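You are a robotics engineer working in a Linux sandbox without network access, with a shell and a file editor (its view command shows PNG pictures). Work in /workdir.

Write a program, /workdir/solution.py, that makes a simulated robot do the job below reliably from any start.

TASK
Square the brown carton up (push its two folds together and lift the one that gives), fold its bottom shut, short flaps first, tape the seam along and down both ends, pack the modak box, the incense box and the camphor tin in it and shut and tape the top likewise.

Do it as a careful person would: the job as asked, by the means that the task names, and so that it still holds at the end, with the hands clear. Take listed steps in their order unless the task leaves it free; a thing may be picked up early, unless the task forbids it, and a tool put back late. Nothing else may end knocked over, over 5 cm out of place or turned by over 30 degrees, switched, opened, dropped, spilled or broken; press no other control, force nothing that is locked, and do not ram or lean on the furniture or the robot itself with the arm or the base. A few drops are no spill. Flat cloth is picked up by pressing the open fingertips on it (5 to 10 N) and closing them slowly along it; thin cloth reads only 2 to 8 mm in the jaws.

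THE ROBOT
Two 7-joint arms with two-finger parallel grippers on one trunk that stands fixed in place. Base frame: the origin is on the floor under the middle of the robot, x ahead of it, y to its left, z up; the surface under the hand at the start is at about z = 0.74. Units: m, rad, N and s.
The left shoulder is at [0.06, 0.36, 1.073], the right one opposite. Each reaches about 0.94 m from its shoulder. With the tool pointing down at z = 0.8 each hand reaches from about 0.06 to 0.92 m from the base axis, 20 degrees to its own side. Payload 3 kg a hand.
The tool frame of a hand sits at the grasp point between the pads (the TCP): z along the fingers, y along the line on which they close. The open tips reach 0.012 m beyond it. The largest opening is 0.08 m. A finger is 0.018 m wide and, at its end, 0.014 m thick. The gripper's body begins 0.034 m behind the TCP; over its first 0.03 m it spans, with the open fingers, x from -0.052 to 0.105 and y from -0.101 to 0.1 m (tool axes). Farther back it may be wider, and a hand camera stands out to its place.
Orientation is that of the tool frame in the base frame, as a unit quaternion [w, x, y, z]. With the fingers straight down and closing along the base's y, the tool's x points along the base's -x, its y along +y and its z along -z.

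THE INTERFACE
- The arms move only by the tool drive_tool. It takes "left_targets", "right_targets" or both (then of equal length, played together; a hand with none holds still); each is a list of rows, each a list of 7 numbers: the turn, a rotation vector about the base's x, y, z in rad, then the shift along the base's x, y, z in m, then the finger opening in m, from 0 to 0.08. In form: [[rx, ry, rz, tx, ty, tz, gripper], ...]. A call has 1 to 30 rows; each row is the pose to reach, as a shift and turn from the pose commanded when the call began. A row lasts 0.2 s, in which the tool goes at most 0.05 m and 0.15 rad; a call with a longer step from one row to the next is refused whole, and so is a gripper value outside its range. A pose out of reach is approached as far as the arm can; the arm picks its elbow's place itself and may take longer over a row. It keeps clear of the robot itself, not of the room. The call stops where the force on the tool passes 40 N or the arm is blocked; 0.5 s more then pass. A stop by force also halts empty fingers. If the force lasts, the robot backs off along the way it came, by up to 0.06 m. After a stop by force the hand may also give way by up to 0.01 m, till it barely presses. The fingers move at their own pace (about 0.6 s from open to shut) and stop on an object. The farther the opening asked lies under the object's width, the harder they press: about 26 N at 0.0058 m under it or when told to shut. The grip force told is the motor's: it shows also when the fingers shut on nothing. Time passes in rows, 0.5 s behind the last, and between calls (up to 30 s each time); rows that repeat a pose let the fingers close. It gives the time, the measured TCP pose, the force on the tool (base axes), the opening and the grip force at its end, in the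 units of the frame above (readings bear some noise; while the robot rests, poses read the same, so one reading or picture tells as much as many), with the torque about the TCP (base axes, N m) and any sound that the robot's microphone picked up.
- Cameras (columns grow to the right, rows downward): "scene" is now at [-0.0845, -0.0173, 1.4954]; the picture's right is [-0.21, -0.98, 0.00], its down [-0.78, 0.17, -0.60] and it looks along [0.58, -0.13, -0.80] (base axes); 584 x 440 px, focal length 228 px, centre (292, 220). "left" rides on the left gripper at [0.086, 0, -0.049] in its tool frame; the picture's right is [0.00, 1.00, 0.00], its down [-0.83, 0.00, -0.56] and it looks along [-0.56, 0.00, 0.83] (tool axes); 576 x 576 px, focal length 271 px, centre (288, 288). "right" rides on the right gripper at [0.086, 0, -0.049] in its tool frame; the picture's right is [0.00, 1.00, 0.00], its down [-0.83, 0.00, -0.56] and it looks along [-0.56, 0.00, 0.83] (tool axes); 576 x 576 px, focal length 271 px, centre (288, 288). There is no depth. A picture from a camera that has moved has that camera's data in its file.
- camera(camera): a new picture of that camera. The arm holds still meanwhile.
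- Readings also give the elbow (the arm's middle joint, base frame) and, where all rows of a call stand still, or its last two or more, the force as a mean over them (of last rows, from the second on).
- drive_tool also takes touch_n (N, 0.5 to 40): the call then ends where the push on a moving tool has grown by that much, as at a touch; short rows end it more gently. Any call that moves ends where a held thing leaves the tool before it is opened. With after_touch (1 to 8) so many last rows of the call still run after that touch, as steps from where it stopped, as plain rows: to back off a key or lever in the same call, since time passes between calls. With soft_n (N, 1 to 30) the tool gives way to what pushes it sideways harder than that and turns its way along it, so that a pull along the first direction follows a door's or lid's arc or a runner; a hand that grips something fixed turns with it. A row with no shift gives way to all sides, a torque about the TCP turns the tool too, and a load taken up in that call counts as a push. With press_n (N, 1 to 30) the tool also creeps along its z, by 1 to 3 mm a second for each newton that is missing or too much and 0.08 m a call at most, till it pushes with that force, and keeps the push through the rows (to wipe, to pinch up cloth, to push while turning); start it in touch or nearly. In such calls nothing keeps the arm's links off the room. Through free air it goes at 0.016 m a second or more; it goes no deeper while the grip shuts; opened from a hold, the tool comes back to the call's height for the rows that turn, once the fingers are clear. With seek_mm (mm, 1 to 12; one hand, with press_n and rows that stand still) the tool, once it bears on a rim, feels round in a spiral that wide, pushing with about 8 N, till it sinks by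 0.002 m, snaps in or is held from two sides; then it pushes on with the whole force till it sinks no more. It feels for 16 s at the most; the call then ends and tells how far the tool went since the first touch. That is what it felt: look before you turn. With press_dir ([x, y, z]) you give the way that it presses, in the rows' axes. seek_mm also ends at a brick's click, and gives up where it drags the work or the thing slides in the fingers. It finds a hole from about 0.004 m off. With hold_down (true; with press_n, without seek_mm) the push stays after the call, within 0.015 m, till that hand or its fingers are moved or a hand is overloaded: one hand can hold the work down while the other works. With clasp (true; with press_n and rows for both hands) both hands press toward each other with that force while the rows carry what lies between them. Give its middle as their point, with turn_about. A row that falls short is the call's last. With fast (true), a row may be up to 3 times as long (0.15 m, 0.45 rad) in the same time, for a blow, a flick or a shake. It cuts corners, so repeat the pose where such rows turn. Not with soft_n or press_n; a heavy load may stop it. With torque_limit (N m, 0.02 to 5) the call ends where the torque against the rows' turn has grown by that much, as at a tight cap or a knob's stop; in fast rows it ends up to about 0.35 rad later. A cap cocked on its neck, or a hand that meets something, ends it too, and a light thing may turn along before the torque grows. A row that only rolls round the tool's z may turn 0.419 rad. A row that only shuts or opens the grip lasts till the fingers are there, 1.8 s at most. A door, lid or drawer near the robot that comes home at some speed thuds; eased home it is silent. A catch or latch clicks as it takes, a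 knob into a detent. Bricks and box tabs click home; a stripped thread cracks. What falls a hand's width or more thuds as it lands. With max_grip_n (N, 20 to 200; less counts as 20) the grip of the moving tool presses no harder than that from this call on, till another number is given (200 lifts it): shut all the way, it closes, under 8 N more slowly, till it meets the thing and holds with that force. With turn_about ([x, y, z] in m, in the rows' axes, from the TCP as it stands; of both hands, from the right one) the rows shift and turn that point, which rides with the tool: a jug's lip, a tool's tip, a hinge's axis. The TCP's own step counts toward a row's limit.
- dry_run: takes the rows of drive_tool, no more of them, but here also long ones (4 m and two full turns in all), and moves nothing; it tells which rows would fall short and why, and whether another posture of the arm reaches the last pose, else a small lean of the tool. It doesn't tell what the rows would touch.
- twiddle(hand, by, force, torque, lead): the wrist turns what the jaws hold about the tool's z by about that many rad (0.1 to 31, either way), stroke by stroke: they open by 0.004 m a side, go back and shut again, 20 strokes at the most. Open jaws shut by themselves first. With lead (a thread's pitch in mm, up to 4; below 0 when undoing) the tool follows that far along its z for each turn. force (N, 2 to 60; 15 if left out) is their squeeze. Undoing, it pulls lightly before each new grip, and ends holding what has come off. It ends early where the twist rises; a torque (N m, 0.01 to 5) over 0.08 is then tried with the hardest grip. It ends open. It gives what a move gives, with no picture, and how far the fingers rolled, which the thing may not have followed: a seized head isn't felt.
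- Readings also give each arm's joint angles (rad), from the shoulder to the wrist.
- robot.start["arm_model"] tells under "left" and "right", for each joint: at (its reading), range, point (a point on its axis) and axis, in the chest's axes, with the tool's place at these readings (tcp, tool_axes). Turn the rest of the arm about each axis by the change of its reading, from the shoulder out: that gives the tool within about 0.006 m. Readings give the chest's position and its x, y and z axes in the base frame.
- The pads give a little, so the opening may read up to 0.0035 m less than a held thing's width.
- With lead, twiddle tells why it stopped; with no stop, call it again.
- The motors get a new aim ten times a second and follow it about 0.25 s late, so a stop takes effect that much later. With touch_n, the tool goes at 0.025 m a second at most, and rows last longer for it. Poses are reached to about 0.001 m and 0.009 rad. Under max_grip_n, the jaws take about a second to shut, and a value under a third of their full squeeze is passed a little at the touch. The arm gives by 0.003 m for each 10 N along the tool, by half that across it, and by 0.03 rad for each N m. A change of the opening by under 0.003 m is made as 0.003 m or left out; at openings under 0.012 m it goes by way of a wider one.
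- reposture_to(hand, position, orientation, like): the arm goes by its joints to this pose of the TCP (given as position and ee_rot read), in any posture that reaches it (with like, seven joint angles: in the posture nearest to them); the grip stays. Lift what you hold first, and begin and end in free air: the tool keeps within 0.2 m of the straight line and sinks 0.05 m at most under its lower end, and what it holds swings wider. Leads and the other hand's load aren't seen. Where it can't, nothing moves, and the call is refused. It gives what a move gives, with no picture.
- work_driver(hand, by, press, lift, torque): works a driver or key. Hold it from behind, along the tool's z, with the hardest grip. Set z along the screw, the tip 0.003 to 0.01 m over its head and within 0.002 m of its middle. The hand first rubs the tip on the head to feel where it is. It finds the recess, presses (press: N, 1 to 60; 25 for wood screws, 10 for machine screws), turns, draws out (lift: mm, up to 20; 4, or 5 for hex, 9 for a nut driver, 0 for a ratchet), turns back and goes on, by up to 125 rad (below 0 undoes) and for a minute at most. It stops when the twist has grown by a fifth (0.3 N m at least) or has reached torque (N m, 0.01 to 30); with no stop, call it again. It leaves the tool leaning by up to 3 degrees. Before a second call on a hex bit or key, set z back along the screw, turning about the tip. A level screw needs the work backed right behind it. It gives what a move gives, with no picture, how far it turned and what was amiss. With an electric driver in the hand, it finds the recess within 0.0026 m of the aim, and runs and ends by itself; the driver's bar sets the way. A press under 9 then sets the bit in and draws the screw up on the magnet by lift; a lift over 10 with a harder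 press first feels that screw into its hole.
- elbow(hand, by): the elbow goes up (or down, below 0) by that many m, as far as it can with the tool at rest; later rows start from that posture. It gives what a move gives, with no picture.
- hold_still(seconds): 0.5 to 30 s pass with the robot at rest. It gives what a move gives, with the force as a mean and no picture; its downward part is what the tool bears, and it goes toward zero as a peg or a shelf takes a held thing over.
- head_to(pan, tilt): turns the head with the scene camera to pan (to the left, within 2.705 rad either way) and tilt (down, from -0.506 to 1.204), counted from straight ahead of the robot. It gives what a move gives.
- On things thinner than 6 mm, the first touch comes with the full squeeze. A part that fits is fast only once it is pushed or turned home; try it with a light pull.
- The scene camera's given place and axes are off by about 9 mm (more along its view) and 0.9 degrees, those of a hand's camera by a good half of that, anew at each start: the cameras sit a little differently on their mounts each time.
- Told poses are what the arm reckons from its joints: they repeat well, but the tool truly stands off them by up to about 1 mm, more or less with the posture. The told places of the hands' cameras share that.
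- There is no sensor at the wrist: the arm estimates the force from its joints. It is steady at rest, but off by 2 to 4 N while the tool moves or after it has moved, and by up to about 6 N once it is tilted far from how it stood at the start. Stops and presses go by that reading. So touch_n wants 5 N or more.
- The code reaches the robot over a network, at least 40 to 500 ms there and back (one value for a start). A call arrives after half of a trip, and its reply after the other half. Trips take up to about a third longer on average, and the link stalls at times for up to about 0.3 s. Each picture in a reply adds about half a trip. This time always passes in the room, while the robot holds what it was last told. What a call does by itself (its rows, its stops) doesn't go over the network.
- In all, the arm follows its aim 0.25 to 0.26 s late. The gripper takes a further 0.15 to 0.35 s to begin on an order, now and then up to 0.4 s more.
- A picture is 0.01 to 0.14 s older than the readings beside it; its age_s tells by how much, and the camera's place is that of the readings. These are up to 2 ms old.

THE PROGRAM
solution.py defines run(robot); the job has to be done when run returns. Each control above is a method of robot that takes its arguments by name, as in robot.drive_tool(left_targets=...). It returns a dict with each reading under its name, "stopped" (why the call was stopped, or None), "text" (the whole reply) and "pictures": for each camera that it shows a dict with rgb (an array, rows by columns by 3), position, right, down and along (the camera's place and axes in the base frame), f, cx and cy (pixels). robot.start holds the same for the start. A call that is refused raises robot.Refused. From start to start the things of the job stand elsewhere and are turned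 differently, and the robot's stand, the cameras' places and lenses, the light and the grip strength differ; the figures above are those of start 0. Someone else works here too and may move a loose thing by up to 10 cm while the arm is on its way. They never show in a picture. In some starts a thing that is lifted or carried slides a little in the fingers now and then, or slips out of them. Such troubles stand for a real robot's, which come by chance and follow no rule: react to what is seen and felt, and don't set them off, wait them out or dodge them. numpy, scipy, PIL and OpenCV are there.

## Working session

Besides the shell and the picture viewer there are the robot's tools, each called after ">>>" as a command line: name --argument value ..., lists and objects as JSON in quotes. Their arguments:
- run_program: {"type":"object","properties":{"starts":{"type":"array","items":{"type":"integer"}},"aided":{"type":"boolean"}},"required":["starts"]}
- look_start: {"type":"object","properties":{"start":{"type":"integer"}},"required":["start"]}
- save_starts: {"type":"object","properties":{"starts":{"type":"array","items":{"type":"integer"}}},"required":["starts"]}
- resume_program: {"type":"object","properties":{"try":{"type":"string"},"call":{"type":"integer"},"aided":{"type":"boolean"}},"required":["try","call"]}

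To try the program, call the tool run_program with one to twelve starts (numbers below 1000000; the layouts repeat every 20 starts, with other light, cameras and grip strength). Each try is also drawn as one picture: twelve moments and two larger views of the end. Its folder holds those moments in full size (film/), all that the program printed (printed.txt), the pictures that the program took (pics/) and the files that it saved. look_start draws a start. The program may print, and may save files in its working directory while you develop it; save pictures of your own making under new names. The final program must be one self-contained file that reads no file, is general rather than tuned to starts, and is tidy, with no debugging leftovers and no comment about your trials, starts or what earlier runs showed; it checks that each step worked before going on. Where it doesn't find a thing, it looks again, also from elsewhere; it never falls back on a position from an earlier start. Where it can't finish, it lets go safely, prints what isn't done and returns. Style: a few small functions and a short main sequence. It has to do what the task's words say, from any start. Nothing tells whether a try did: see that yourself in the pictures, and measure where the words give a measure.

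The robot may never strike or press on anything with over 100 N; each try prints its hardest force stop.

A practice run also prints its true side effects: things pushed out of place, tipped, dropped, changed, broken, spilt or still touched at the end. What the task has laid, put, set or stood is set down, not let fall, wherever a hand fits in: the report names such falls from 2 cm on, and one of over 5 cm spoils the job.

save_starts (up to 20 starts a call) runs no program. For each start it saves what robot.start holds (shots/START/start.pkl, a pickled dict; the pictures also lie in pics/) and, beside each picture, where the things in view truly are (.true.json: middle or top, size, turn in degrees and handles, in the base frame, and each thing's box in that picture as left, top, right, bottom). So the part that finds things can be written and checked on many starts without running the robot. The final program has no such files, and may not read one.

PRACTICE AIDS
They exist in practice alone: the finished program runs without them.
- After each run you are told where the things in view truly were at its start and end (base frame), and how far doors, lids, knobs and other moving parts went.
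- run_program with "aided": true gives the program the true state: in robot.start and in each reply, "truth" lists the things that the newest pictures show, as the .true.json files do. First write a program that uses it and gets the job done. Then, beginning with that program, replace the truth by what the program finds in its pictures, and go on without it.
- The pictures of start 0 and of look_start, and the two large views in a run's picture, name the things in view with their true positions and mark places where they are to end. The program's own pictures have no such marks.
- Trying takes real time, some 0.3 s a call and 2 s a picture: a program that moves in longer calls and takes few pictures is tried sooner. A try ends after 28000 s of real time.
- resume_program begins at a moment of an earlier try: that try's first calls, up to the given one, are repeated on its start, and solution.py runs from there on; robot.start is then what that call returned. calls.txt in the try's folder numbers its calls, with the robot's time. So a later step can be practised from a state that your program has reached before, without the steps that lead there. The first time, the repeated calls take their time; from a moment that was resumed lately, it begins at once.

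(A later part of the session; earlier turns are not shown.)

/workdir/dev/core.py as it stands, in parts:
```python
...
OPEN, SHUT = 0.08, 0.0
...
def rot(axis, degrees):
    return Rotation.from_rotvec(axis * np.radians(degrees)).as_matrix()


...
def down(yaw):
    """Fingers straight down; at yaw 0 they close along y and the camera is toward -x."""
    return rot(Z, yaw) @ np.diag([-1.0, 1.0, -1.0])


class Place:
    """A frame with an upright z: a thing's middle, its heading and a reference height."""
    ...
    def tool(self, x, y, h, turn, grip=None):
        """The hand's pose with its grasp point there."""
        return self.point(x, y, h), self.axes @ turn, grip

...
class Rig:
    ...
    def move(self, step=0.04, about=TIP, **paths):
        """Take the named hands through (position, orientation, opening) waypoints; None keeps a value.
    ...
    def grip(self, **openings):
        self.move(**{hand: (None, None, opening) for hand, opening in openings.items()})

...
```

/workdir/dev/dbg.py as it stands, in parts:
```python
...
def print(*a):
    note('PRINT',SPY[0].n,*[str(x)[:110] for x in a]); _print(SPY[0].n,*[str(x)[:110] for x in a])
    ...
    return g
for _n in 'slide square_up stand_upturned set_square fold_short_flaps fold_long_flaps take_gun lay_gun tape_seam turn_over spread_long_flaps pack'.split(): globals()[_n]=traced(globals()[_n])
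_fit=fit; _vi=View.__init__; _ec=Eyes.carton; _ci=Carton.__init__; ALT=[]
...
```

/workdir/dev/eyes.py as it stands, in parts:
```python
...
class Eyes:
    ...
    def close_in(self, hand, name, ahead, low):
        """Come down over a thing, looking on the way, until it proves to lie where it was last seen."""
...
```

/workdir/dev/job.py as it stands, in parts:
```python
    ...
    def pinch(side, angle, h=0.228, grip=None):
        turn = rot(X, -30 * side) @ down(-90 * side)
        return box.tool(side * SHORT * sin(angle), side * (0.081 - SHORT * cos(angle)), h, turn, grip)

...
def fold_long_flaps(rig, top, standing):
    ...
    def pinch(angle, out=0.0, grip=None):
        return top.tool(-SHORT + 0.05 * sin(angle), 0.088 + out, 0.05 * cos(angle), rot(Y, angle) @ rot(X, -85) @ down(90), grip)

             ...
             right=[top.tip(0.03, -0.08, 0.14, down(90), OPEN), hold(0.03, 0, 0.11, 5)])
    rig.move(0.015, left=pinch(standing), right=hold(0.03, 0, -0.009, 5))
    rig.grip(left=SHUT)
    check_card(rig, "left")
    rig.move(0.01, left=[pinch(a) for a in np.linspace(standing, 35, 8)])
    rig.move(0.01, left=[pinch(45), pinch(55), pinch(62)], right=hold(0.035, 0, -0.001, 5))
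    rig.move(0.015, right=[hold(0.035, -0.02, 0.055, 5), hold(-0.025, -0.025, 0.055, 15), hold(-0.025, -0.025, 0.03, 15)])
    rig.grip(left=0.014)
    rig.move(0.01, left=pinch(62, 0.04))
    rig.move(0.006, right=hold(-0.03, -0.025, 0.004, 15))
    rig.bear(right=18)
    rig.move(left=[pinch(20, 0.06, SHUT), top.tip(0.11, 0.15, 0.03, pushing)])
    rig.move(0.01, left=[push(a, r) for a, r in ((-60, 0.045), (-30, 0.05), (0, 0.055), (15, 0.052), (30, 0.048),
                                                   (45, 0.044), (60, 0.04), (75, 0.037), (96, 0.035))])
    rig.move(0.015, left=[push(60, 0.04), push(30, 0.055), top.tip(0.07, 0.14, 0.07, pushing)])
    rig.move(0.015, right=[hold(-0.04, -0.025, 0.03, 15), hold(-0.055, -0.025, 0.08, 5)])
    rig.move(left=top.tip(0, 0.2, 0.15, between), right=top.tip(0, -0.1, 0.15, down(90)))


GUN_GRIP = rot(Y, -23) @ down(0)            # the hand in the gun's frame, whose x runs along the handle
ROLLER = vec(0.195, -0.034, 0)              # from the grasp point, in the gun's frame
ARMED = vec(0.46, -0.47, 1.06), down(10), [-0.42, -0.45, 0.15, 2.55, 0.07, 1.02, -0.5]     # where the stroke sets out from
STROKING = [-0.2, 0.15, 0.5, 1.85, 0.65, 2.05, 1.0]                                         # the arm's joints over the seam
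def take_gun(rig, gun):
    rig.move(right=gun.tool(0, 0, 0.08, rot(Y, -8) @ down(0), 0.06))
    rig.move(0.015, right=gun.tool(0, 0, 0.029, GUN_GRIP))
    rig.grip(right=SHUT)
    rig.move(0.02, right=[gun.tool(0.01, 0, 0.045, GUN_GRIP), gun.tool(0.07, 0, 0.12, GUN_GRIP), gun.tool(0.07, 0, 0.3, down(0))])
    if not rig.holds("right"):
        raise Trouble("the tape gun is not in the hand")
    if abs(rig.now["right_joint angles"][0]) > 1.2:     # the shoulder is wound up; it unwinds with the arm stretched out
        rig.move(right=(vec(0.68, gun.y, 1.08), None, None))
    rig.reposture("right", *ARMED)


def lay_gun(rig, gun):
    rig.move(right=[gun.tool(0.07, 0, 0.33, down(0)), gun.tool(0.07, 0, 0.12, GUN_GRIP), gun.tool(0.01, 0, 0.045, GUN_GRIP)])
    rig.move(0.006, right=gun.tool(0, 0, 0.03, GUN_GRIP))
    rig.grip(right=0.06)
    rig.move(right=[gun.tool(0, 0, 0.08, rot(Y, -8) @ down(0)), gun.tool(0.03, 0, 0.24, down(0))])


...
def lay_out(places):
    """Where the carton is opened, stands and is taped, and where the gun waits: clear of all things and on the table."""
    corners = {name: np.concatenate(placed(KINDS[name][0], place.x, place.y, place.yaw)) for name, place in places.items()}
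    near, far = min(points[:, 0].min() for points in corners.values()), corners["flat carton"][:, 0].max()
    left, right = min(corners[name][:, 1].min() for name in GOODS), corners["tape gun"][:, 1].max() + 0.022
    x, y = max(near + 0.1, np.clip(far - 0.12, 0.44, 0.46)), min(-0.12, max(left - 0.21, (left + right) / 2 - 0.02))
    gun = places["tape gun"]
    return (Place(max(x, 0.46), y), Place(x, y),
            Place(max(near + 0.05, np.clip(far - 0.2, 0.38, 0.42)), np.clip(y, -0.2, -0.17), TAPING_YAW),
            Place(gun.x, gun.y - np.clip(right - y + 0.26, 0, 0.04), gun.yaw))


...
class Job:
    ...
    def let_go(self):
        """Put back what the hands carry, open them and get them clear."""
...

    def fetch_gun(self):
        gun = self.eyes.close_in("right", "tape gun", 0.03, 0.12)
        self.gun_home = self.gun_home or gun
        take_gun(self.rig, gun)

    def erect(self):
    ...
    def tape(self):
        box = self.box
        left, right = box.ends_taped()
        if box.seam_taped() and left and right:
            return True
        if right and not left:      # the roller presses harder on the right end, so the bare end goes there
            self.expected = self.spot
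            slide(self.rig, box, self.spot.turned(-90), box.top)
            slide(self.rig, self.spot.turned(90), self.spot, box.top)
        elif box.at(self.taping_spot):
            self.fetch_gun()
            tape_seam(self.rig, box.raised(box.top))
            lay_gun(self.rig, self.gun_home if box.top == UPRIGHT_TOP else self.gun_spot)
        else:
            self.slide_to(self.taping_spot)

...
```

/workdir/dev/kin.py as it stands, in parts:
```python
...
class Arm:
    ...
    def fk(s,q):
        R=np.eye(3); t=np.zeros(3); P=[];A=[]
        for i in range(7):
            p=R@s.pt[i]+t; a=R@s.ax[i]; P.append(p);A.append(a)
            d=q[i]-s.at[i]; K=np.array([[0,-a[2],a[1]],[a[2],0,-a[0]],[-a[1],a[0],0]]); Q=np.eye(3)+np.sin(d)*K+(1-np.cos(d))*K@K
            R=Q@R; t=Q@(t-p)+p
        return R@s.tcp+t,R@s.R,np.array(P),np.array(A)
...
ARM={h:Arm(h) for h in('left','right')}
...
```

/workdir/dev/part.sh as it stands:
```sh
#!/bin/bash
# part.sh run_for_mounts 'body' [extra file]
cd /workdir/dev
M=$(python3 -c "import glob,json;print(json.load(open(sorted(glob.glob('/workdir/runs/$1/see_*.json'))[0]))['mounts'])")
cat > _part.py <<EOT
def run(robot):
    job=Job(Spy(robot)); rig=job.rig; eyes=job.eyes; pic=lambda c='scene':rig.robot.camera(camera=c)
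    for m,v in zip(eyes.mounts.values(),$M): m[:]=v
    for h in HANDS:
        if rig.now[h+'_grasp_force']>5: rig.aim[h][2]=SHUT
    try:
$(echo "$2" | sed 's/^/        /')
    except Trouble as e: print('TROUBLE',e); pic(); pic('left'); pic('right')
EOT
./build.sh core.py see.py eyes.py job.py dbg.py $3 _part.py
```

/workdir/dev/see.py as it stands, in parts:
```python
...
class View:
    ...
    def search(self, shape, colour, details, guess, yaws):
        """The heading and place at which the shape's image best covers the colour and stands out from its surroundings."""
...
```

```bash
cd /workdir/dev; python3 - <<'E'
import glob,re
for L in sorted(glob.glob('/workdir/runs/077*/log.txt'))+sorted(glob.glob('/workdir/runs/070*/log.txt')):
    t=open(L).read()
    for m in re.finditer(r'^fold_long (\d+)-(\d+)',t,re.M):
        a,b=int(m[1]),int(m[2]); out=[]
        for n in range(a+1,b+1):
            x=re.search(r'^  (?: \.|!!) \[%d\] l \[([^]]*)\] F\[([^]]*)\].* r \[([^]]*)\] F\[([^]]*)\]'%n,t,re.M)
            if x: out.append('%s/%s'%(x[2].split()[2].rstrip('.'),x[4].split()[2].rstrip('.')))
        print(L[14:25],a,' '.join(out))
E
```

```text
077_start50 108 0/1 -1/5 -1/4 1/4 2/2 2/3 -0/3 -2/3 -2/6 -2/11 -2/15 -1/13 9/14 -1/14 -2/0 1/2
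077_start50 371 0/-2 -1/5 -1/5 0/5 2/5 0/4 -0/4 -1/4 -1/6 -1/14 -1/19 -0/18 5/22 -1/22 -0/-1 1/-0
077_start55 109 -2/1 -0/7 3/6 3/6 3/2 3/2 -1/4 -2/4 -1/6 -2/10 -1/17 -2/17 8/16 -1/16 -1/-0 -0/-1
077_start55 340 -1/-1 -1/6 -1/6 2/5 3/2 2/3 -1/3 -1/3 -1/8 -1/12 -1/20 -1/20 6/19 -1/20 -1/-0 -0/-1
077_start58 109 -2/-1 -3/4 -3/5 1/4 4/2 3/6 10/3 -1/3 -1/6 -1/10 -1/17 -1/17 7/17 -2/17 -2/-2 -1/-0
077_start58 341 -1/0 -1/5 -0/4 -0/5 1/4 0/4 -0/4 -1/4 -1/8 -1/20 -2/19 6/18 -2/18 -2/0 -1/-1
077_start59 108 -1/0 -1/7 -1/7 2/6 3/3 2/6 -0/5 1/6 1/7 1/11 1/16 -1/16 10/15 -2/16 -1/0 0/0
077_start59 392 1/2 0/9 4/9 5/8 4/3 2/7 -1/6 -0/6 -0/9 -0/13 -0/17 1/17 7/16 -1/17 0/0 -1/1
077_start60 108 -1/1 1/7 1/6 -2/6 3/1 2/5 1/5 -2/5 -1/7 -2/12 -2/15 -1/14 6/14 -2/14 0/1 -1/1
077_start60 363 -1/1 1/9 1/8 0/7 -1/5 -4/7 4/6 -1/5 -0/6 -2/18 -2/20 8/19 -1/21 -1/0 -1/2
077_start61 109 3/0 2/7 2/7 5/7 5/1 2/6 2/5 2/5 2/8 2/12 2/17 1/15 13/13 2/14 3/-2 2/-2
077_start61 340 3/-2 2/6 5/6 8/5 7/0 7/4 3/4 2/5 2/9 2/15 2/17 2/17 13/17 1/17 2/-2 1/-2
077_start62 109 -1/0 -2/6 -1/6 1/5 1/4 -1/4 -2/4 -0/4 -1/7 -1/12 -1/16 -0/18 8/16 -3/16 -3/1 -2/-0
077_start62 351 -1/0 -1/6 -1/7 0/6 -0/5 -1/5 -2/5 -2/5 -3/10 -3/17 -2/18 5/17 -1/19 -1/0 -2/0
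077_start63 108 2/1 2/5 2/5 5/5 7/4 5/3 2/6 1/6 2/8 1/12 2/16 1/16 13/15 1/16 1/2 2/-1
077_start63 338 0/0 0/7 4/6 7/7 7/4 6/4 2/3 1/4 1/9 1/14 1/18 2/18 11/17 1/18 2/0 1/0
077_start64 109 4/1 3/7 3/7 3/6 7/3 6/7 16/6 2/3 -8/31 -7/25 -7/21 -5/18 2/4 13/3 3/3 3/-1 2/-1
077_start64 372 3/0 3/8 3/8 2/6 5/3 3/5 3/4 3/4 3/9 3/15 3/20 3/21 11/19 4/20 3/2 2/0
077_start65 108 2/1 1/8 1/7 4/6 7/3 8/9 12/6 1/6 1/8 1/10 1/15 1/18 2/19 10/19 0/18 1/1 1/0
077_start65 339 0/-0 1/7 5/7 6/6 5/4 6/3 2/2 0/1 -0/5 -0/12 -0/20 1/20 8/20 1/20 2/-1 -1/-1
070_start50 107 -1/1 -1/7 -0/6 1/6 6/4 5/5 11/5 -1/5 -1/5 -1/10 -1/16 0/15 8/16 -0/15 -0/0 2/-2
070_start50 335 0/-1 -1/5 -1/5 -0/5 2/3 -0/0 0/1 0/1 0/5 0/16 -0/15 7/16 -0/16 -0/0 -0/1
070_start51 108 1/-0 2/5 1/5 1/4 4/2 5/1 2/2 1/2 0/3 0/8 0/16 1/16 12/16 2/16 1/-3 2/-1
070_start51 334 -0/-2 -1/4 3/4 5/4 4/0 4/1 1/0 4/0 1/6 1/13 1/21 1/18 1/18 10/17 2/18 0/-1 1/-2
070_start52 107 1/0 2/5 2/5 5/4 4/2 3/5 2/4 1/5 1/6 1/11 1/14 1/17 -0/16 10/15 2/15 1/-1 -1/0
070_start53 106 6/-2 5/5 5/4 10/4 9/2 7/3 6/3 6/4 6/5 6/9 6/16 5/16 14/16 6/15 5/-2 2/-2
070_start53 344 5/-1 6/5 6/5 9/4 11/1 10/2 8/3 6/4 6/5 6/14 6/18 5/19 11/20 6/21 6/-2 5/-3
070_start54 107 -1/1 -2/6 -2/6 -1/5 2/3 1/6 -1/5 -2/5 -1/5 -1/10 -1/16 -2/16 8/15 -2/16 -2/1 -1/1
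070_start54 336 -2/1 -2/6 -2/5 -1/4 -1/4 -3/3 0/4 -3/4 -3/7 -3/13 -3/19 -2/19 4/18 -2/19 -1/2 -1/2
070_start55 107 -1/-2 -2/6 -2/6 4/5 2/2 0/5 -2/4 -0/4 -0/6 -0/11 -0/15 -0/18 -1/17 8/16 -1/17 -1/-1 0/-0
070_start55 358 -1/0 -2/6 2/5 4/5 3/3 2/5 -1/4 -2/4 -2/6 -2/15 -2/19 -2/19 7/19 0/20 0/-1 -0/-1
070_start56 107 -2/-1 -2/6 -1/6 2/5 1/1 -1/5 -2/5 -2/5 -2/6 -2/10 -2/16 -2/16 9/15 -2/15 -2/-2 -0/-1
070_start56 333 -1/-0 -2/7 -1/6 2/6 2/0 2/3 -1/3 -2/3 -2/7 -2/13 -2/21 -2/20 7/20 -0/20 -1/-2 -0/-1
070_start57 106 1/0 3/7 4/7 6/6 7/5 5/6 4/5 3/5 3/7 3/11 3/16 2/15 13/14 4/15 4/-1 2/1
070_start57 335 4/2 2/8 5/8 12/7 9/4 7/4 2/4 3/4 3/9 3/14 3/18 1/19 11/17 3/17 3/1 2/-0
070_start58 118 -3/-1 -2/5 -2/4 -0/4 2/2 1/-0 -0/1 -1/1 -1/5 -1/11 -1/15 -0/16 8/17 -1/17 -1/0 -1/-1
070_start58 342 -2/0 -3/4 -0/3 4/3 2/3 2/5 -1/5 -2/5 -2/8 -2/20 -3/21 5/20 -2/20 -2/0 -2/1
070_start59 107 -0/1 0/5 -0/5 3/4 4/3 1/5 0/5 0/5 0/7 0/12 0/17 -0/16 8/16 -1/16 -1/-0 -2/-0
```

```bash
cd /workdir/dev; L=../runs/077_start64/log.txt; grep -n "  box " $L | head -9; awk '/\[109\]|\[110\]/{p=1} p{print} /^fold_long/{if(p)exit}' $L | cut -c1-230; ls ../runs/077_start64/film
```

```text
28:  box 30 0.423 -0.253 -4.8 top0.013 a2 []  q 99 (0.423,-0.254,0.746,-4) 
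54:  box 47 0.459 -0.225 -0.1 top0.013 a2 []  q 98 98 22 22 (0.460,-0.227,0.746,0) 
80:  box 64 0.460 -0.261 -0.3 top0.013 a38 []  q 97 97 23 21 (0.460,-0.247,0.788,0) rw=39
106:  box 82 0.444 -0.231 -0.7 top0.167 a42 [-2. -0.  0. -2.]  q 15 7 90 67 (0.443,-0.233,0.859,-1) rw=41
128:  box 97 0.440 -0.235 1.1 top0.167 a89 [-2.  0. -0. -2.]  q 6 15 18 93 (0.440,-0.237,0.859,1) rw=90
144:  box 109 0.439 -0.231 1.5 top0.167 a88 [-1.  1. 53. 53.]  q 87 88 52 38 (0.440,-0.233,0.859,2) lbf=53 rbf=55 rw=89
186:  box 134 0.432 -0.211 6.8 top0.167 a87 [48. 42. 89. 88.]  q 66 70 75 88 (0.432,-0.213,0.859,7) bbf=42 fbf=46 lbf=88 rbf=88 rw=87
206:  box 148 0.380 -0.201 -35.2 top0.167 a88 [52. 52. 81. 81.]  q 98 89 (0.379,-0.201,0.859,-35) bbf=51 fbf=51 lbf=88 rbf=88 rw=88
233:  box 168 0.380 -0.201 -35.3 top0.167 a88 [51. 52. 81. 80.]  q 98 98 (0.379,-0.201,0.859,-35) bbf=51 fbf=51 lbf=88 rbf=88 rw=88
   . [110] l [ 0.363 -0.095  0.957] F[-1. -2.  4.] T0.46 w0.0500 r [ 0.468 -0.23   1.028] F[-3.  1.  1.] T-0.18 w0.0800 (0.440,-0.233,0.859,2) lbf=53 rbf=55 rw=89 
   q [0.68 0.17 0.08 2.54 2.28 1.17 0.29] [ 0.52 -0.35 -0.2   2.58 -0.13  0.83 -2.76]
   . [111] l [ 0.364 -0.145  0.957] F[-0. -3.  3.] T0.52 w0.0500 r [ 0.469 -0.23   0.911] F[1. 0. 7.] T-0.33 w0.0798 (0.440,-0.218,0.859,3) lbf=96 rbf=100 rw=88 
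   q [0.78 0.25 0.07 2.41 2.36 1.11 0.3 ] [ 0.53 -0.09 -0.22  2.68 -0.1   0.46 -2.78]
   . [112] l [ 0.363 -0.145  0.957] F[-2. -2.  3.] T0.30 w0.0032 r [ 0.469 -0.23   0.911] F[1. 0. 7.] T-0.34 w0.0798 (0.440,-0.218,0.859,3) lbf=96 rbf=100 rw=88 
   q [0.78 0.24 0.07 2.41 2.36 1.11 0.3 ] [ 0.53 -0.09 -0.22  2.69 -0.1   0.46 -2.77]
   . [113] l [ 0.394 -0.144  0.949] F[-1. -2.  3.] T0.24 w0.0032 r [ 0.469 -0.23   0.911] F[0. 0. 6.] T-0.28 w0.0800 (0.440,-0.218,0.859,2) fbf=34 lbf=96 rbf=100 rw=88 
   q [0.69 0.32 0.09 2.33 2.24 1.16 0.96] [ 0.53 -0.09 -0.22  2.69 -0.1   0.46 -2.77]
   . [114] l [ 0.409 -0.144  0.932] F[ 0. -2.  7.] T0.24 w0.0032 r [ 0.473 -0.23   0.917] F[-3.  0.  3.] T-0.16 w0.0800 (0.440,-0.218,0.859,2) fbf=60 lbf=90 rbf=90 rw=89 
   q [0.62 0.41 0.12 2.27 2.17 1.21 1.41] [ 0.53 -0.1  -0.23  2.67 -0.1   0.49 -2.78]
   . [115] l [ 0.409 -0.144  0.932] F[ 0. -3.  6.] T0.38 w0.0032 r [ 0.413 -0.256  0.95 ] F[-3.  2.  7.] T-0.36 w0.0798 (0.440,-0.218,0.859,2) fbf=60 lbf=88 rbf=87 rw=89 
   q [0.62 0.41 0.12 2.27 2.17 1.21 1.42] [ 0.39 -0.44 -0.14  2.95 -0.33  0.38 -2.62]
   . [116] l [ 0.409 -0.144  0.936] F[-1.  0. 16.] T0.71 w0.0118 r [ 0.413 -0.256  0.95 ] F[-1.  2.  6.] T-0.40 w0.0800 (0.442,-0.218,0.859,1) fbf=60 lbf=88 rbf=87 rw=89 
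   q [0.62 0.4  0.12 2.28 2.17 1.2  1.44] [ 0.39 -0.43 -0.14  2.96 -0.33  0.37 -2.62]
   . [117] l [ 0.408 -0.104  0.931] F[-0. -3.  2.] T0.09 w0.0143 r [ 0.413 -0.256  0.949] F[-1.  3.  3.] T-0.24 w0.0800 (0.442,-0.212,0.859,2) fbf=60 lbf=88 rbf=87 rw=89 
   q [0.57 0.36 0.1  2.37 2.12 1.27 1.42] [ 0.39 -0.43 -0.15  2.96 -0.33  0.37 -2.62]
   . [118] l [ 0.406 -0.104  0.927] F[-2. -6. -8.] T0.27 w0.0160 r [ 0.412 -0.256  0.935] F[ 1. -6. 31.] T-0.02 w0.0800 (0.436,-0.212,0.859,2) fbf=72 ftf=4 lbf=89 rbf=88  
   q [0.57 0.37 0.1  2.37 2.12 1.27 1.43] [ 0.36 -0.39 -0.12  2.98 -0.37  0.28 -2.58]
   . [119] l [ 0.406 -0.104  0.927] F[-3. -5. -7.] T0.29 w0.0155 r [ 0.411 -0.256  0.936] F[ 3. -5. 25.] T-0.05 w0.0800 (0.436,-0.212,0.859,2) fbf=72 ftf=4 lbf=89 rbf=88  
   q [0.57 0.37 0.1  2.37 2.12 1.27 1.42] [ 0.36 -0.39 -0.13  2.98 -0.37  0.29 -2.58]
   . [120] l [ 0.406 -0.104  0.928] F[-3. -2. -7.] T0.34 w0.0155 r [ 0.41  -0.256  0.937] F[ 3. -4. 21.] T0.04 w0.0800 (0.436,-0.212,0.859,2) fbf=72 ftf=4 lbf=89 rbf=88  
   q [0.57 0.36 0.1  2.37 2.12 1.26 1.42] [ 0.36 -0.39 -0.13  2.98 -0.36  0.3  -2.58]
   . [121] l [ 0.406 -0.104  0.928] F[-3. -2. -5.] T0.41 w0.0152 r [ 0.41  -0.256  0.937] F[ 2. -4. 18.] T-0.09 w0.0800 (0.436,-0.212,0.859,2) fbf=71 ftf=4 lbf=89 rbf=88  
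   q [0.57 0.36 0.1  2.37 2.12 1.26 1.42] [ 0.37 -0.4  -0.13  2.98 -0.36  0.3  -2.59]
   . [122] l [ 0.545 -0.067  0.939] F[-1. -2.  2.] T0.28 w0.0000 r [ 0.408 -0.256  0.93 ] F[-3.  2.  4.] T0.13 w0.0800 (0.431,-0.213,0.859,7) fbf=80 lbf=89 rbf=89 rw=88 
   q [ 0.57  0.45 -0.08  2.1   1.94  1.16  0.57] [ 0.38 -0.38 -0.14  2.98 -0.35  0.29 -2.6 ]
   . [123] l [ 0.473 -0.145  0.92 ] F[ 1. -3. 13.] T0.38 w0.0000 r [ 0.407 -0.256  0.929] F[-4.  0.  3.] T-0.21 w0.0800 (0.430,-0.214,0.859,7) bbf=87 fbf=81 lbf=89 rbf=90 
   q [0.68 0.47 0.03 2.13 2.15 1.06 0.45] [ 0.38 -0.38 -0.14  2.98 -0.35  0.29 -2.6 ]
   . [124] l [ 0.505 -0.078  0.979] F[-1. -2.  3.] T0.33 w0.0000 r [ 0.408 -0.256  0.93 ] F[-3. -0.  3.] T-0.10 w0.0800 (0.431,-0.214,0.859,7) bbf=43 fbf=80 lbf=89 rbf=88 
   q [ 0.59  0.3  -0.02  2.22  1.98  1.09  0.58] [ 0.38 -0.38 -0.14  2.98 -0.35  0.29 -2.6 ]
   . [125] l [ 0.505 -0.079  0.979] F[-1. -2.  3.] T0.36 w0.0000 r [ 0.384 -0.257  0.997] F[-1.  1. -1.] T-0.15 w0.0800 (0.432,-0.213,0.859,7) bbf=42 fbf=46 lbf=88 rbf=88 
   q [ 0.59  0.3  -0.02  2.22  1.98  1.09  0.58] [ 0.5  -0.62 -0.2   2.88 -0.2   0.8  -2.7 ]
   . [126] l [ 0.434 -0.024  1.065] F[-0. -1.  2.] T0.38 w0.0000 r [ 0.443 -0.331  1.067] F[-1.  2. -1.] T-0.36 w0.0800 (0.432,-0.213,0.859,7) bbf=42 fbf=46 lbf=88 rbf=88 
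   q [ 0.68 -0.18  0.04  2.43  1.14  0.62 -0.14] [ 0.12 -0.5  -0.04  2.58 -0.02  1.07 -1.5 ]
fold_long 109-126 F16/32 r(0.06, 4)
00_0s.png
01_39s.png
02_76s.png
03_165s.png
04_291s.png
05_427s.png
06_489s.png
07_578s.png
08_680s.png
09_808s.png
10_897s.png
11_906s.png
```

```bash
cd /workdir/dev; cat > k7.py <<'E'
from kin import *
import numpy as np
from scipy.spatial.transform import Rotation
def r(a,d): return Rotation.from_rotvec(np.array(a,float)*np.radians(d)).as_matrix()
A=ARM['right']; A2=Arm('right'); A2.rng=A.rng.copy(); A2.rng[5]=(-2,3.12); A2.rng[3]=(.1,3.3)
for lean in (23,8):
  for x in (.30,.33,.36,.39,.42,.45,.48,.51,.55):
    R=r([0,1,0],-lean)@np.diag([-1.,1,-1]); p=np.array([x,-.36,.77]); q=np.array([0,.4,0,2.8,0,-.4,0.])
    for k in range(200):
        p0,R0,P,Ax=A2.fk(q); e=np.r_[p-p0,.3*Rotation.from_matrix(R@R0.T).as_rotvec()]
        J=np.vstack([np.cross(Ax,p0-P).T,.3*Ax.T])[:,[1,3,5]]; q[[1,3,5]]+=.5*np.linalg.lstsq(J,e,rcond=None)[0]
    print(lean,x,q.round(2),np.linalg.norm(e).round(3))
E
python3 k7.py; grep -A1 -E "\[(266|267|268|274|275)\]" ../runs/079_start59/log.txt | cut -c1-420
```

```text
23 0.3 [ 0.    0.64  0.    3.18  0.   -1.08  0.  ] 0.0
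23 0.33 [ 0.    0.56  0.    3.13  0.   -0.95  0.  ] 0.0
23 0.36 [ 0.    0.51  0.    3.07  0.   -0.84  0.  ] 0.0
23 0.39 [ 0.    0.48  0.    3.    0.   -0.74  0.  ] 0.0
23 0.42 [ 0.    0.46  0.    2.93  0.   -0.66  0.  ] 0.0
23 0.45 [ 0.    0.46  0.    2.86  0.   -0.58  0.  ] 0.0
23 0.48 [ 0.    0.47  0.    2.78  0.   -0.51  0.  ] 0.0
23 0.51 [ 0.    0.49  0.    2.69  0.   -0.44  0.  ] 0.0
23 0.55 [ 0.    0.52  0.    2.58  0.   -0.36  0.  ] 0.0
8 0.3 [ 0.    0.29  0.    3.18  0.   -0.46  0.  ] 0.0
8 0.33 [ 0.    0.27  0.    3.11  0.   -0.38  0.  ] 0.0
8 0.36 [ 0.    0.27  0.    3.03  0.   -0.3   0.  ] 0.0
8 0.39 [ 0.    0.29  0.    2.95  0.   -0.23  0.  ] 0.0
8 0.42 [ 0.    0.31  0.    2.87  0.   -0.17  0.  ] 0.0
8 0.45 [ 0.    0.33  0.    2.78  0.   -0.11  0.  ] 0.0
8 0.48 [ 0.    0.37  0.    2.69  0.   -0.06  0.  ] 0.0
8 0.51 [ 0.   0.4  0.   2.6  0.  -0.   0. ] 0.0
8 0.55 [0.   0.45 0.   2.48 0.   0.07 0.  ] 0.0
   . [266] l [0.42 0.2  1.08] F[1. 1. 1.] T-0.12 w0.0801 r [ 0.437 -0.438  0.82 ] F[0. 1. 1.] T-0.41 w0.0599 (0.480,-0.128,0.746,-6)  
   q [ 0.48 -0.48 -0.05  2.53 -0.03  1.09 -0.6 ] [-0.22  0.12  0.07  2.83  0.29  0.05 -0.44]
   . [267] l [0.42 0.2  1.08] F[1. 0. 0.] T0.02 w0.0801 r [ 0.438 -0.437  0.77 ] F[-0. -1.  1.] T-0.03 w0.0599 (0.480,-0.128,0.746,-6)  
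   q [ 0.48 -0.48 -0.05  2.53 -0.03  1.09 -0.6 ] [-0.65  0.5   0.4   2.86  0.12 -0.57 -0.44]
   . [268] l [0.42 0.2  1.08] F[1. 0. 0.] T0.06 w0.0801 r [ 0.437 -0.437  0.77 ] F[-1. -0.  3.] T0.02 w0.0218 (0.480,-0.128,0.746,-6)  
   q [ 0.48 -0.48 -0.05  2.53 -0.03  1.09 -0.6 ] [-0.65  0.5   0.4   2.86  0.12 -0.57 -0.44]
--
   . [274] l [0.42 0.2  1.08] F[-0.  0.  0.] T-0.16 w0.0801 r [ 0.419 -0.464  0.785] F[-0. -1. -2.] T-0.29 w0.0218 (0.480,-0.128,0.746,-6)  
   q [ 0.48 -0.48 -0.05  2.53 -0.03  1.09 -0.6 ] [-0.85  0.45  0.56  2.92  0.26 -0.57 -0.49]
  !! [275] l [0.42 0.2  1.08] F[-2.  1.  0.] T-0.05 w0.0801 r [ 0.416 -0.463  0.78 ] F[ 1. -1. -2.] T-0.23 w0.0218 (0.480,-0.128,0.746,-6)  right hand out of reach, approached as far as the arm can: row 2 (row 2: joint 6 at its end (1 is at the shoulder); short by 0.003 m and 0.0 rad)
  !q [ 0.48 -0.48 -0.05  2.53 -0.03  1.09 -0.6 ] [-0.58  0.42  0.24  2.92 -0.   -0.58 -0.24]
```

```bash
cd /workdir/dev; cp job.py job_079.py.bak; python3 - <<'E'
s=open('job.py').read()
def rep(a,b):
    global s
    assert s.count(a)==1,a
    s=s.replace(a,b)
rep("rig.move(0.01, left=pinch(62, 0.04))","rig.move(0.01, left=pinch(62, 0.06))")
rep("pinch(20, 0.06, SHUT)","pinch(20, 0.07, SHUT)")
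rep("""GUN_GRIP = rot(Y, -23) @ down(0)            # the hand in the gun's frame, whose x runs along the handle
""","""GUN_GRIP = rot(Y, -23) @ down(0)            # the hand in the gun's frame, whose x runs along the handle
STEEP_GRIP = rot(Y, -8) @ down(0)           # no good for taping, but within reach nearer to the robot
""")
rep("rig.move(right=gun.tool(0, 0, 0.08, rot(Y, -8) @ down(0), 0.06))","rig.move(right=gun.tool(0, 0, 0.08, STEEP_GRIP, 0.06))")
rep("""    rig.move(right=[gun.tool(0, 0, 0.08, rot(Y, -8) @ down(0)), gun.tool(0.03, 0, 0.24, down(0))])
""","""    rig.move(right=[gun.tool(0, 0, 0.08, STEEP_GRIP), gun.tool(0.03, 0, 0.24, down(0))])


def shift_gun(rig, gun, goal):
    \"\"\"Carry the gun a short way, just over the table.\"\"\"
    def over(place, h, grip=None):
        return place.tool(-0.015, 0, h, STEEP_GRIP, grip)

    rig.move(right=over(gun, 0.08, 0.06))
    rig.move(0.015, right=over(gun, 0.029))
    rig.grip(right=SHUT)
    rig.move(0.008, right=[over(gun, 0.045), over(goal, 0.045), over(goal, 0.03)])
    rig.grip(right=0.06)
    rig.move(right=[over(goal, 0.08), goal.tool(0.03, 0, 0.24, down(0))])
""")
rep("Place(gun.x, gun.y - np.clip(right - y + 0.26, 0, 0.04), gun.yaw))","Place(max(gun.x, 0.46), gun.y - np.clip(right - y + 0.26, 0, 0.04), gun.yaw))")
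rep("""    def fetch_gun(self):
        gun = self.eyes.close_in("right", "tape gun", 0.03, 0.12)
        self.gun_home = self.gun_home or gun
        take_gun(self.rig, gun)
""","""    def find_gun(self):
        gun = self.eyes.close_in("right", "tape gun", 0.03, 0.12)
        self.gun_home = self.gun_home or gun
        return gun

    def fetch_gun(self):
        try:
            take_gun(self.rig, self.find_gun())
        except OutOfReach:
            self.let_go()
            shift_gun(self.rig, self.find_gun(), self.gun_spot)
            raise
""")
rep("""        self.fetch_gun()
        lay_gun(self.rig, self.gun_home)
""","""        shift_gun(self.rig, self.find_gun(), self.gun_home)
""")
open('job.py','w').write(s)
d=open('dbg.py').read(); d=d.replace("take_gun lay_gun tape_seam","take_gun lay_gun shift_gun tape_seam"); open('dbg.py','w').write(d)
E
./part.sh 077_start59 'rig.rest(); g=lambda:(lambda p:(print("gun %.3f %.3f %.0f"%(p.x,p.y,p.yaw)),p)[1])(job.find_gun())
job.gun_spot=Place(.46,-.48,1)
for goal in (Place(.46,-.48,1),Place(.385,-.42,-8),Place(.37,-.47,-15)):
    shift_gun(rig,g(),goal)
for k in range(2):
    try: job.fetch_gun(); print("taken"); break
    except OutOfReach: print("fallback")
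try: lay_gun(rig,Place(.385,-.42,-10))
except OutOfReach: print("lay failed"); job.let_go()
job.gun_home=Place(.385,-.42,-10); job.complete(job.tidy,None); g()
job.gun_home=Place(.401,-.446,1); job.complete(job.tidy,None); g()'
```

```text
(no output)
```

>>> run_program --starts '[59]' --aided true

```text
start 59: the program ran to its end; ended at 178 s after 109 calls; force stops 0; side effects: none; picture: runs/080_start59/film.png
truly, at the start (base frame, m): brown carton middle [0.488, -0.058, 0.742], turned -96.0 degrees; modak box middle [0.346, 0.135, 0.76], turned -65.0 degrees; brown carton inside top [0.446, -0.053, 0.813], turned -96.0 degrees; incense box middle [0.444, 0.121, 0.755], turned -102.0 degrees; camphor tin middle [0.555, 0.2, 0.757], turned -92.0 degrees; brown carton back top flap middle [0.556, -0.206, 0.751], turned to 0.0 degrees (shut 90.0, open 0.0); carton leaflet middle [0.781, -0.147, 0.873], turned -83.0 degrees; brown carton back wall middle [0.472, -0.197, 0.751], turned to 178.0 degrees (shut 90.0, open 0.0); red tape gun middle [0.455, -0.427, 0.769], turned 1.0 degrees; brown carton front top flap middle [0.571, -0.067, 0.742], turned to 0.0 degrees (shut 90.0, open 0.0); brown carton back bottom flap middle [0.389, -0.187, 0.751], turned to 0.0 degrees (shut 90.0, open 0.0); brown carton left top flap middle [0.571, -0.037, 0.748], turned to 0.0 degrees (shut 90.0, open 0.0); brown carton left wall middle [0.491, -0.028, 0.748], turned to 2.0 degrees (shut 90.0, open 0.0); brown carton front bottom flap middle [0.405, -0.048, 0.742], turned to 0.0 degrees (shut 90.0, open 0.0); brown carton left bottom flap middle [0.412, -0.019, 0.748], turned to 0.0 degrees (shut 90.0, open 0.0)
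truly, at the end (base frame, m): brown carton middle [0.488, -0.058, 0.742], turned -96.0 degrees; modak box middle [0.346, 0.135, 0.76], turned -65.0 degrees; brown carton inside top [0.446, -0.053, 0.813], turned -96.0 degrees; incense box middle [0.444, 0.121, 0.755], turned -102.0 degrees; camphor tin middle [0.555, 0.2, 0.757], turned -92.0 degrees; red tape gun middle [0.454, -0.428, 0.769], turned 0.0 degrees; brown carton right wall middle [0.469, -0.227, 0.744], turned to 2.0 degrees (shut 90.0, open 0.0); brown carton right bottom flap middle [0.39, -0.218, 0.744], turned to -0.0 degrees (shut 90.0, open 0.0); brown carton right top flap middle [0.549, -0.235, 0.744], turned to -0.0 degrees (shut 90.0, open 0.0); brown carton back wall middle [0.472, -0.197, 0.751], turned to 178.0 degrees (shut 90.0, open 0.0); brown carton back bottom flap middle [0.389, -0.187, 0.751], turned to 0.0 degrees (shut 90.0, open 0.0); brown carton back top flap middle [0.556, -0.206, 0.751], turned to 0.0 degrees (shut 90.0, open 0.0); brown carton left bottom flap middle [0.412, -0.019, 0.748], turned to 0.0 degrees (shut 90.0, open 0.0); brown carton left wall middle [0.491, -0.028, 0.748], turned to 2.0 degrees (shut 90.0, open 0.0); brown carton front bottom flap middle [0.405, -0.048, 0.742], turned to 0.0 degrees (shut 90.0, open 0.0); brown carton front top flap middle [0.571, -0.067, 0.742], turned to 0.0 degrees (shut 90.0, open 0.0)
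truly, parts that move: brown carton back top flap turns from 90 (shut) to 0 (open) degrees: 0 at the start, 0 to 0 on the way, 0 at the end; brown carton back wall turns from 90 (shut) to 0 (open) degrees: 178 at the start, 178 to 178 on the way, 178 at the end; brown carton front top flap turns from 90 (shut) to 0 (open) degrees: 0 at the start, 0 to 0 on the way, 0 at the end; brown carton back bottom flap turns from 90 (shut) to 0 (open) degrees: 0 at the start, 0 to 0 on the way, 0 at the end; brown carton left top flap turns from 90 (shut) to 0 (open) degrees: 0 at the start, 0 to 0 on the way, 0 at the end; brown carton left wall turns from 90 (shut) to 0 (open) degrees: 2 at the start, 2 to 2 on the way, 2 at the end; brown carton front bottom flap turns from 90 (shut) to 0 (open) degrees: 0 at the start, 0 to 0 on the way, 0 at the end; brown carton left bottom flap turns from 90 (shut) to 0 (open) degrees: 0 at the start, 0 to 0 on the way, 0 at the end
11 gun 0.402 -0.446 1
25 gun 0.460 -0.480 1
39 gun 0.385 -0.421 -8
59 taken
75 gun 0.385 -0.420 -10
109 gun 0.401 -0.446 0
```

```bash
cd /workdir/dev; cat > final.sh <<'E'
#!/bin/bash
cd /workdir/dev; python3 - <<'P'
parts=[open(f).read().strip('\n') for f in 'core.py see.py eyes.py job.py'.split()]
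open('../solution.py','w').write('\n\n\n'.join(parts)+'\n')
P
python3 -m py_compile ../solution.py; wc ../solution.py; md5sum ../solution.py
E
chmod +x final.sh; ./final.sh; awk 'length>125{print FNR": "length}' ../solution.py | tr '\n' ' '; python3 -m pyflakes ../solution.py; python3 - <<'E'
import ast,re
s=open('/workdir/solution.py').read(); t=ast.parse(s)
names=[n.name for n in ast.walk(t) if isinstance(n,(ast.FunctionDef,ast.ClassDef))]+[x.id for n in t.body if isinstance(n,ast.Assign) for x in ast.walk(n.targets[0]) if isinstance(x,ast.Name)]
print([n for n in names if len(re.findall(r'\b'+n+r'\b',s))<2])
print(sorted([(n.end_lineno-n.lineno+1,n.name) for n in ast.walk(t) if isinstance(n,ast.FunctionDef)])[-12:])
E
```

```text
  992  5898 48559 ../solution.py
a589e466faf36adf4edb249169ecda86  ../solution.py
140: 132 229: 143 271: 127 481: 139 558: 139 614: 129 650: 130 788: 130 811: 144 877: 126 []
[(17, 'close_in'), (17, 'complete'), (17, 'outline'), (18, 'set_square'), (18, 'slide'), (20, 'fit'), (20, 'run'), (20, 'stand_upturned'), (29, 'turn_over'), (31, 'fold_long_flaps'), (31, 'square_up'), (36, 'tape_seam')]
python3.13: No module named pyflakes
```

```bash
cd /workdir/dev; for n in 140 229 271 481 558 614 650 788 811 877; do sed -n ${n}p ../solution.py; done
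```

```text
            order = {hand + "_targets": [[*rotvec(r @ self.aim[hand][1].T).tolist(), *(p - self.aim[hand][0]).tolist(), float(grip)]
    return [drum(0, 0, length / 2, (0, height)) if length == width else block((-length / 2, length / 2), (-width / 2, width / 2), (0, height))]
        solid = cv2.drawContours(np.zeros_like(amount), outlines if colour in ("yellow", "green", "purple") else [], -1, 1, -1)
                found = [max(carton, Carton(views, None, *state), key=lambda carton: carton.merit) for carton, state in zip(found, states)]
    rig.move(0.02, left=[at_flap(0, 0.04)[:2] + (None,), lying.tool(-0.06, 0.053, 0.23, turn(55)), spot.tool(0.05, 0.022, 0.28, turn(90))])
        return top.tool(-SHORT + 0.05 * sin(angle), 0.088 + out, 0.05 * cos(angle), rot(Y, angle) @ rot(X, -85) @ down(90), grip)
    rig.move(0.02, right=[gun.tool(0.01, 0, 0.045, GUN_GRIP), gun.tool(0.07, 0, 0.12, GUN_GRIP), gun.tool(0.07, 0, 0.3, down(0))])
                for a, r in ((-8, 0.055), (0, 0.055), (15, 0.055), (30, 0.052), (45, 0.048), (60, 0.044), (75, 0.04), (98, 0.04))]
    rig.move(left=[box.tip(0, along / 2, 0.25, down(-90 if along < 0 else -170)), box.tip(0, along, 0.25, turn), box.tip(0, along, 0.12, turn)])
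            rig.move(left=[place.tip(0, 0, 0.25, down(-100)), place.tip(0, 0, 0.25, down(0)), place.tip(0, 0, 0.07, down(0))])
```

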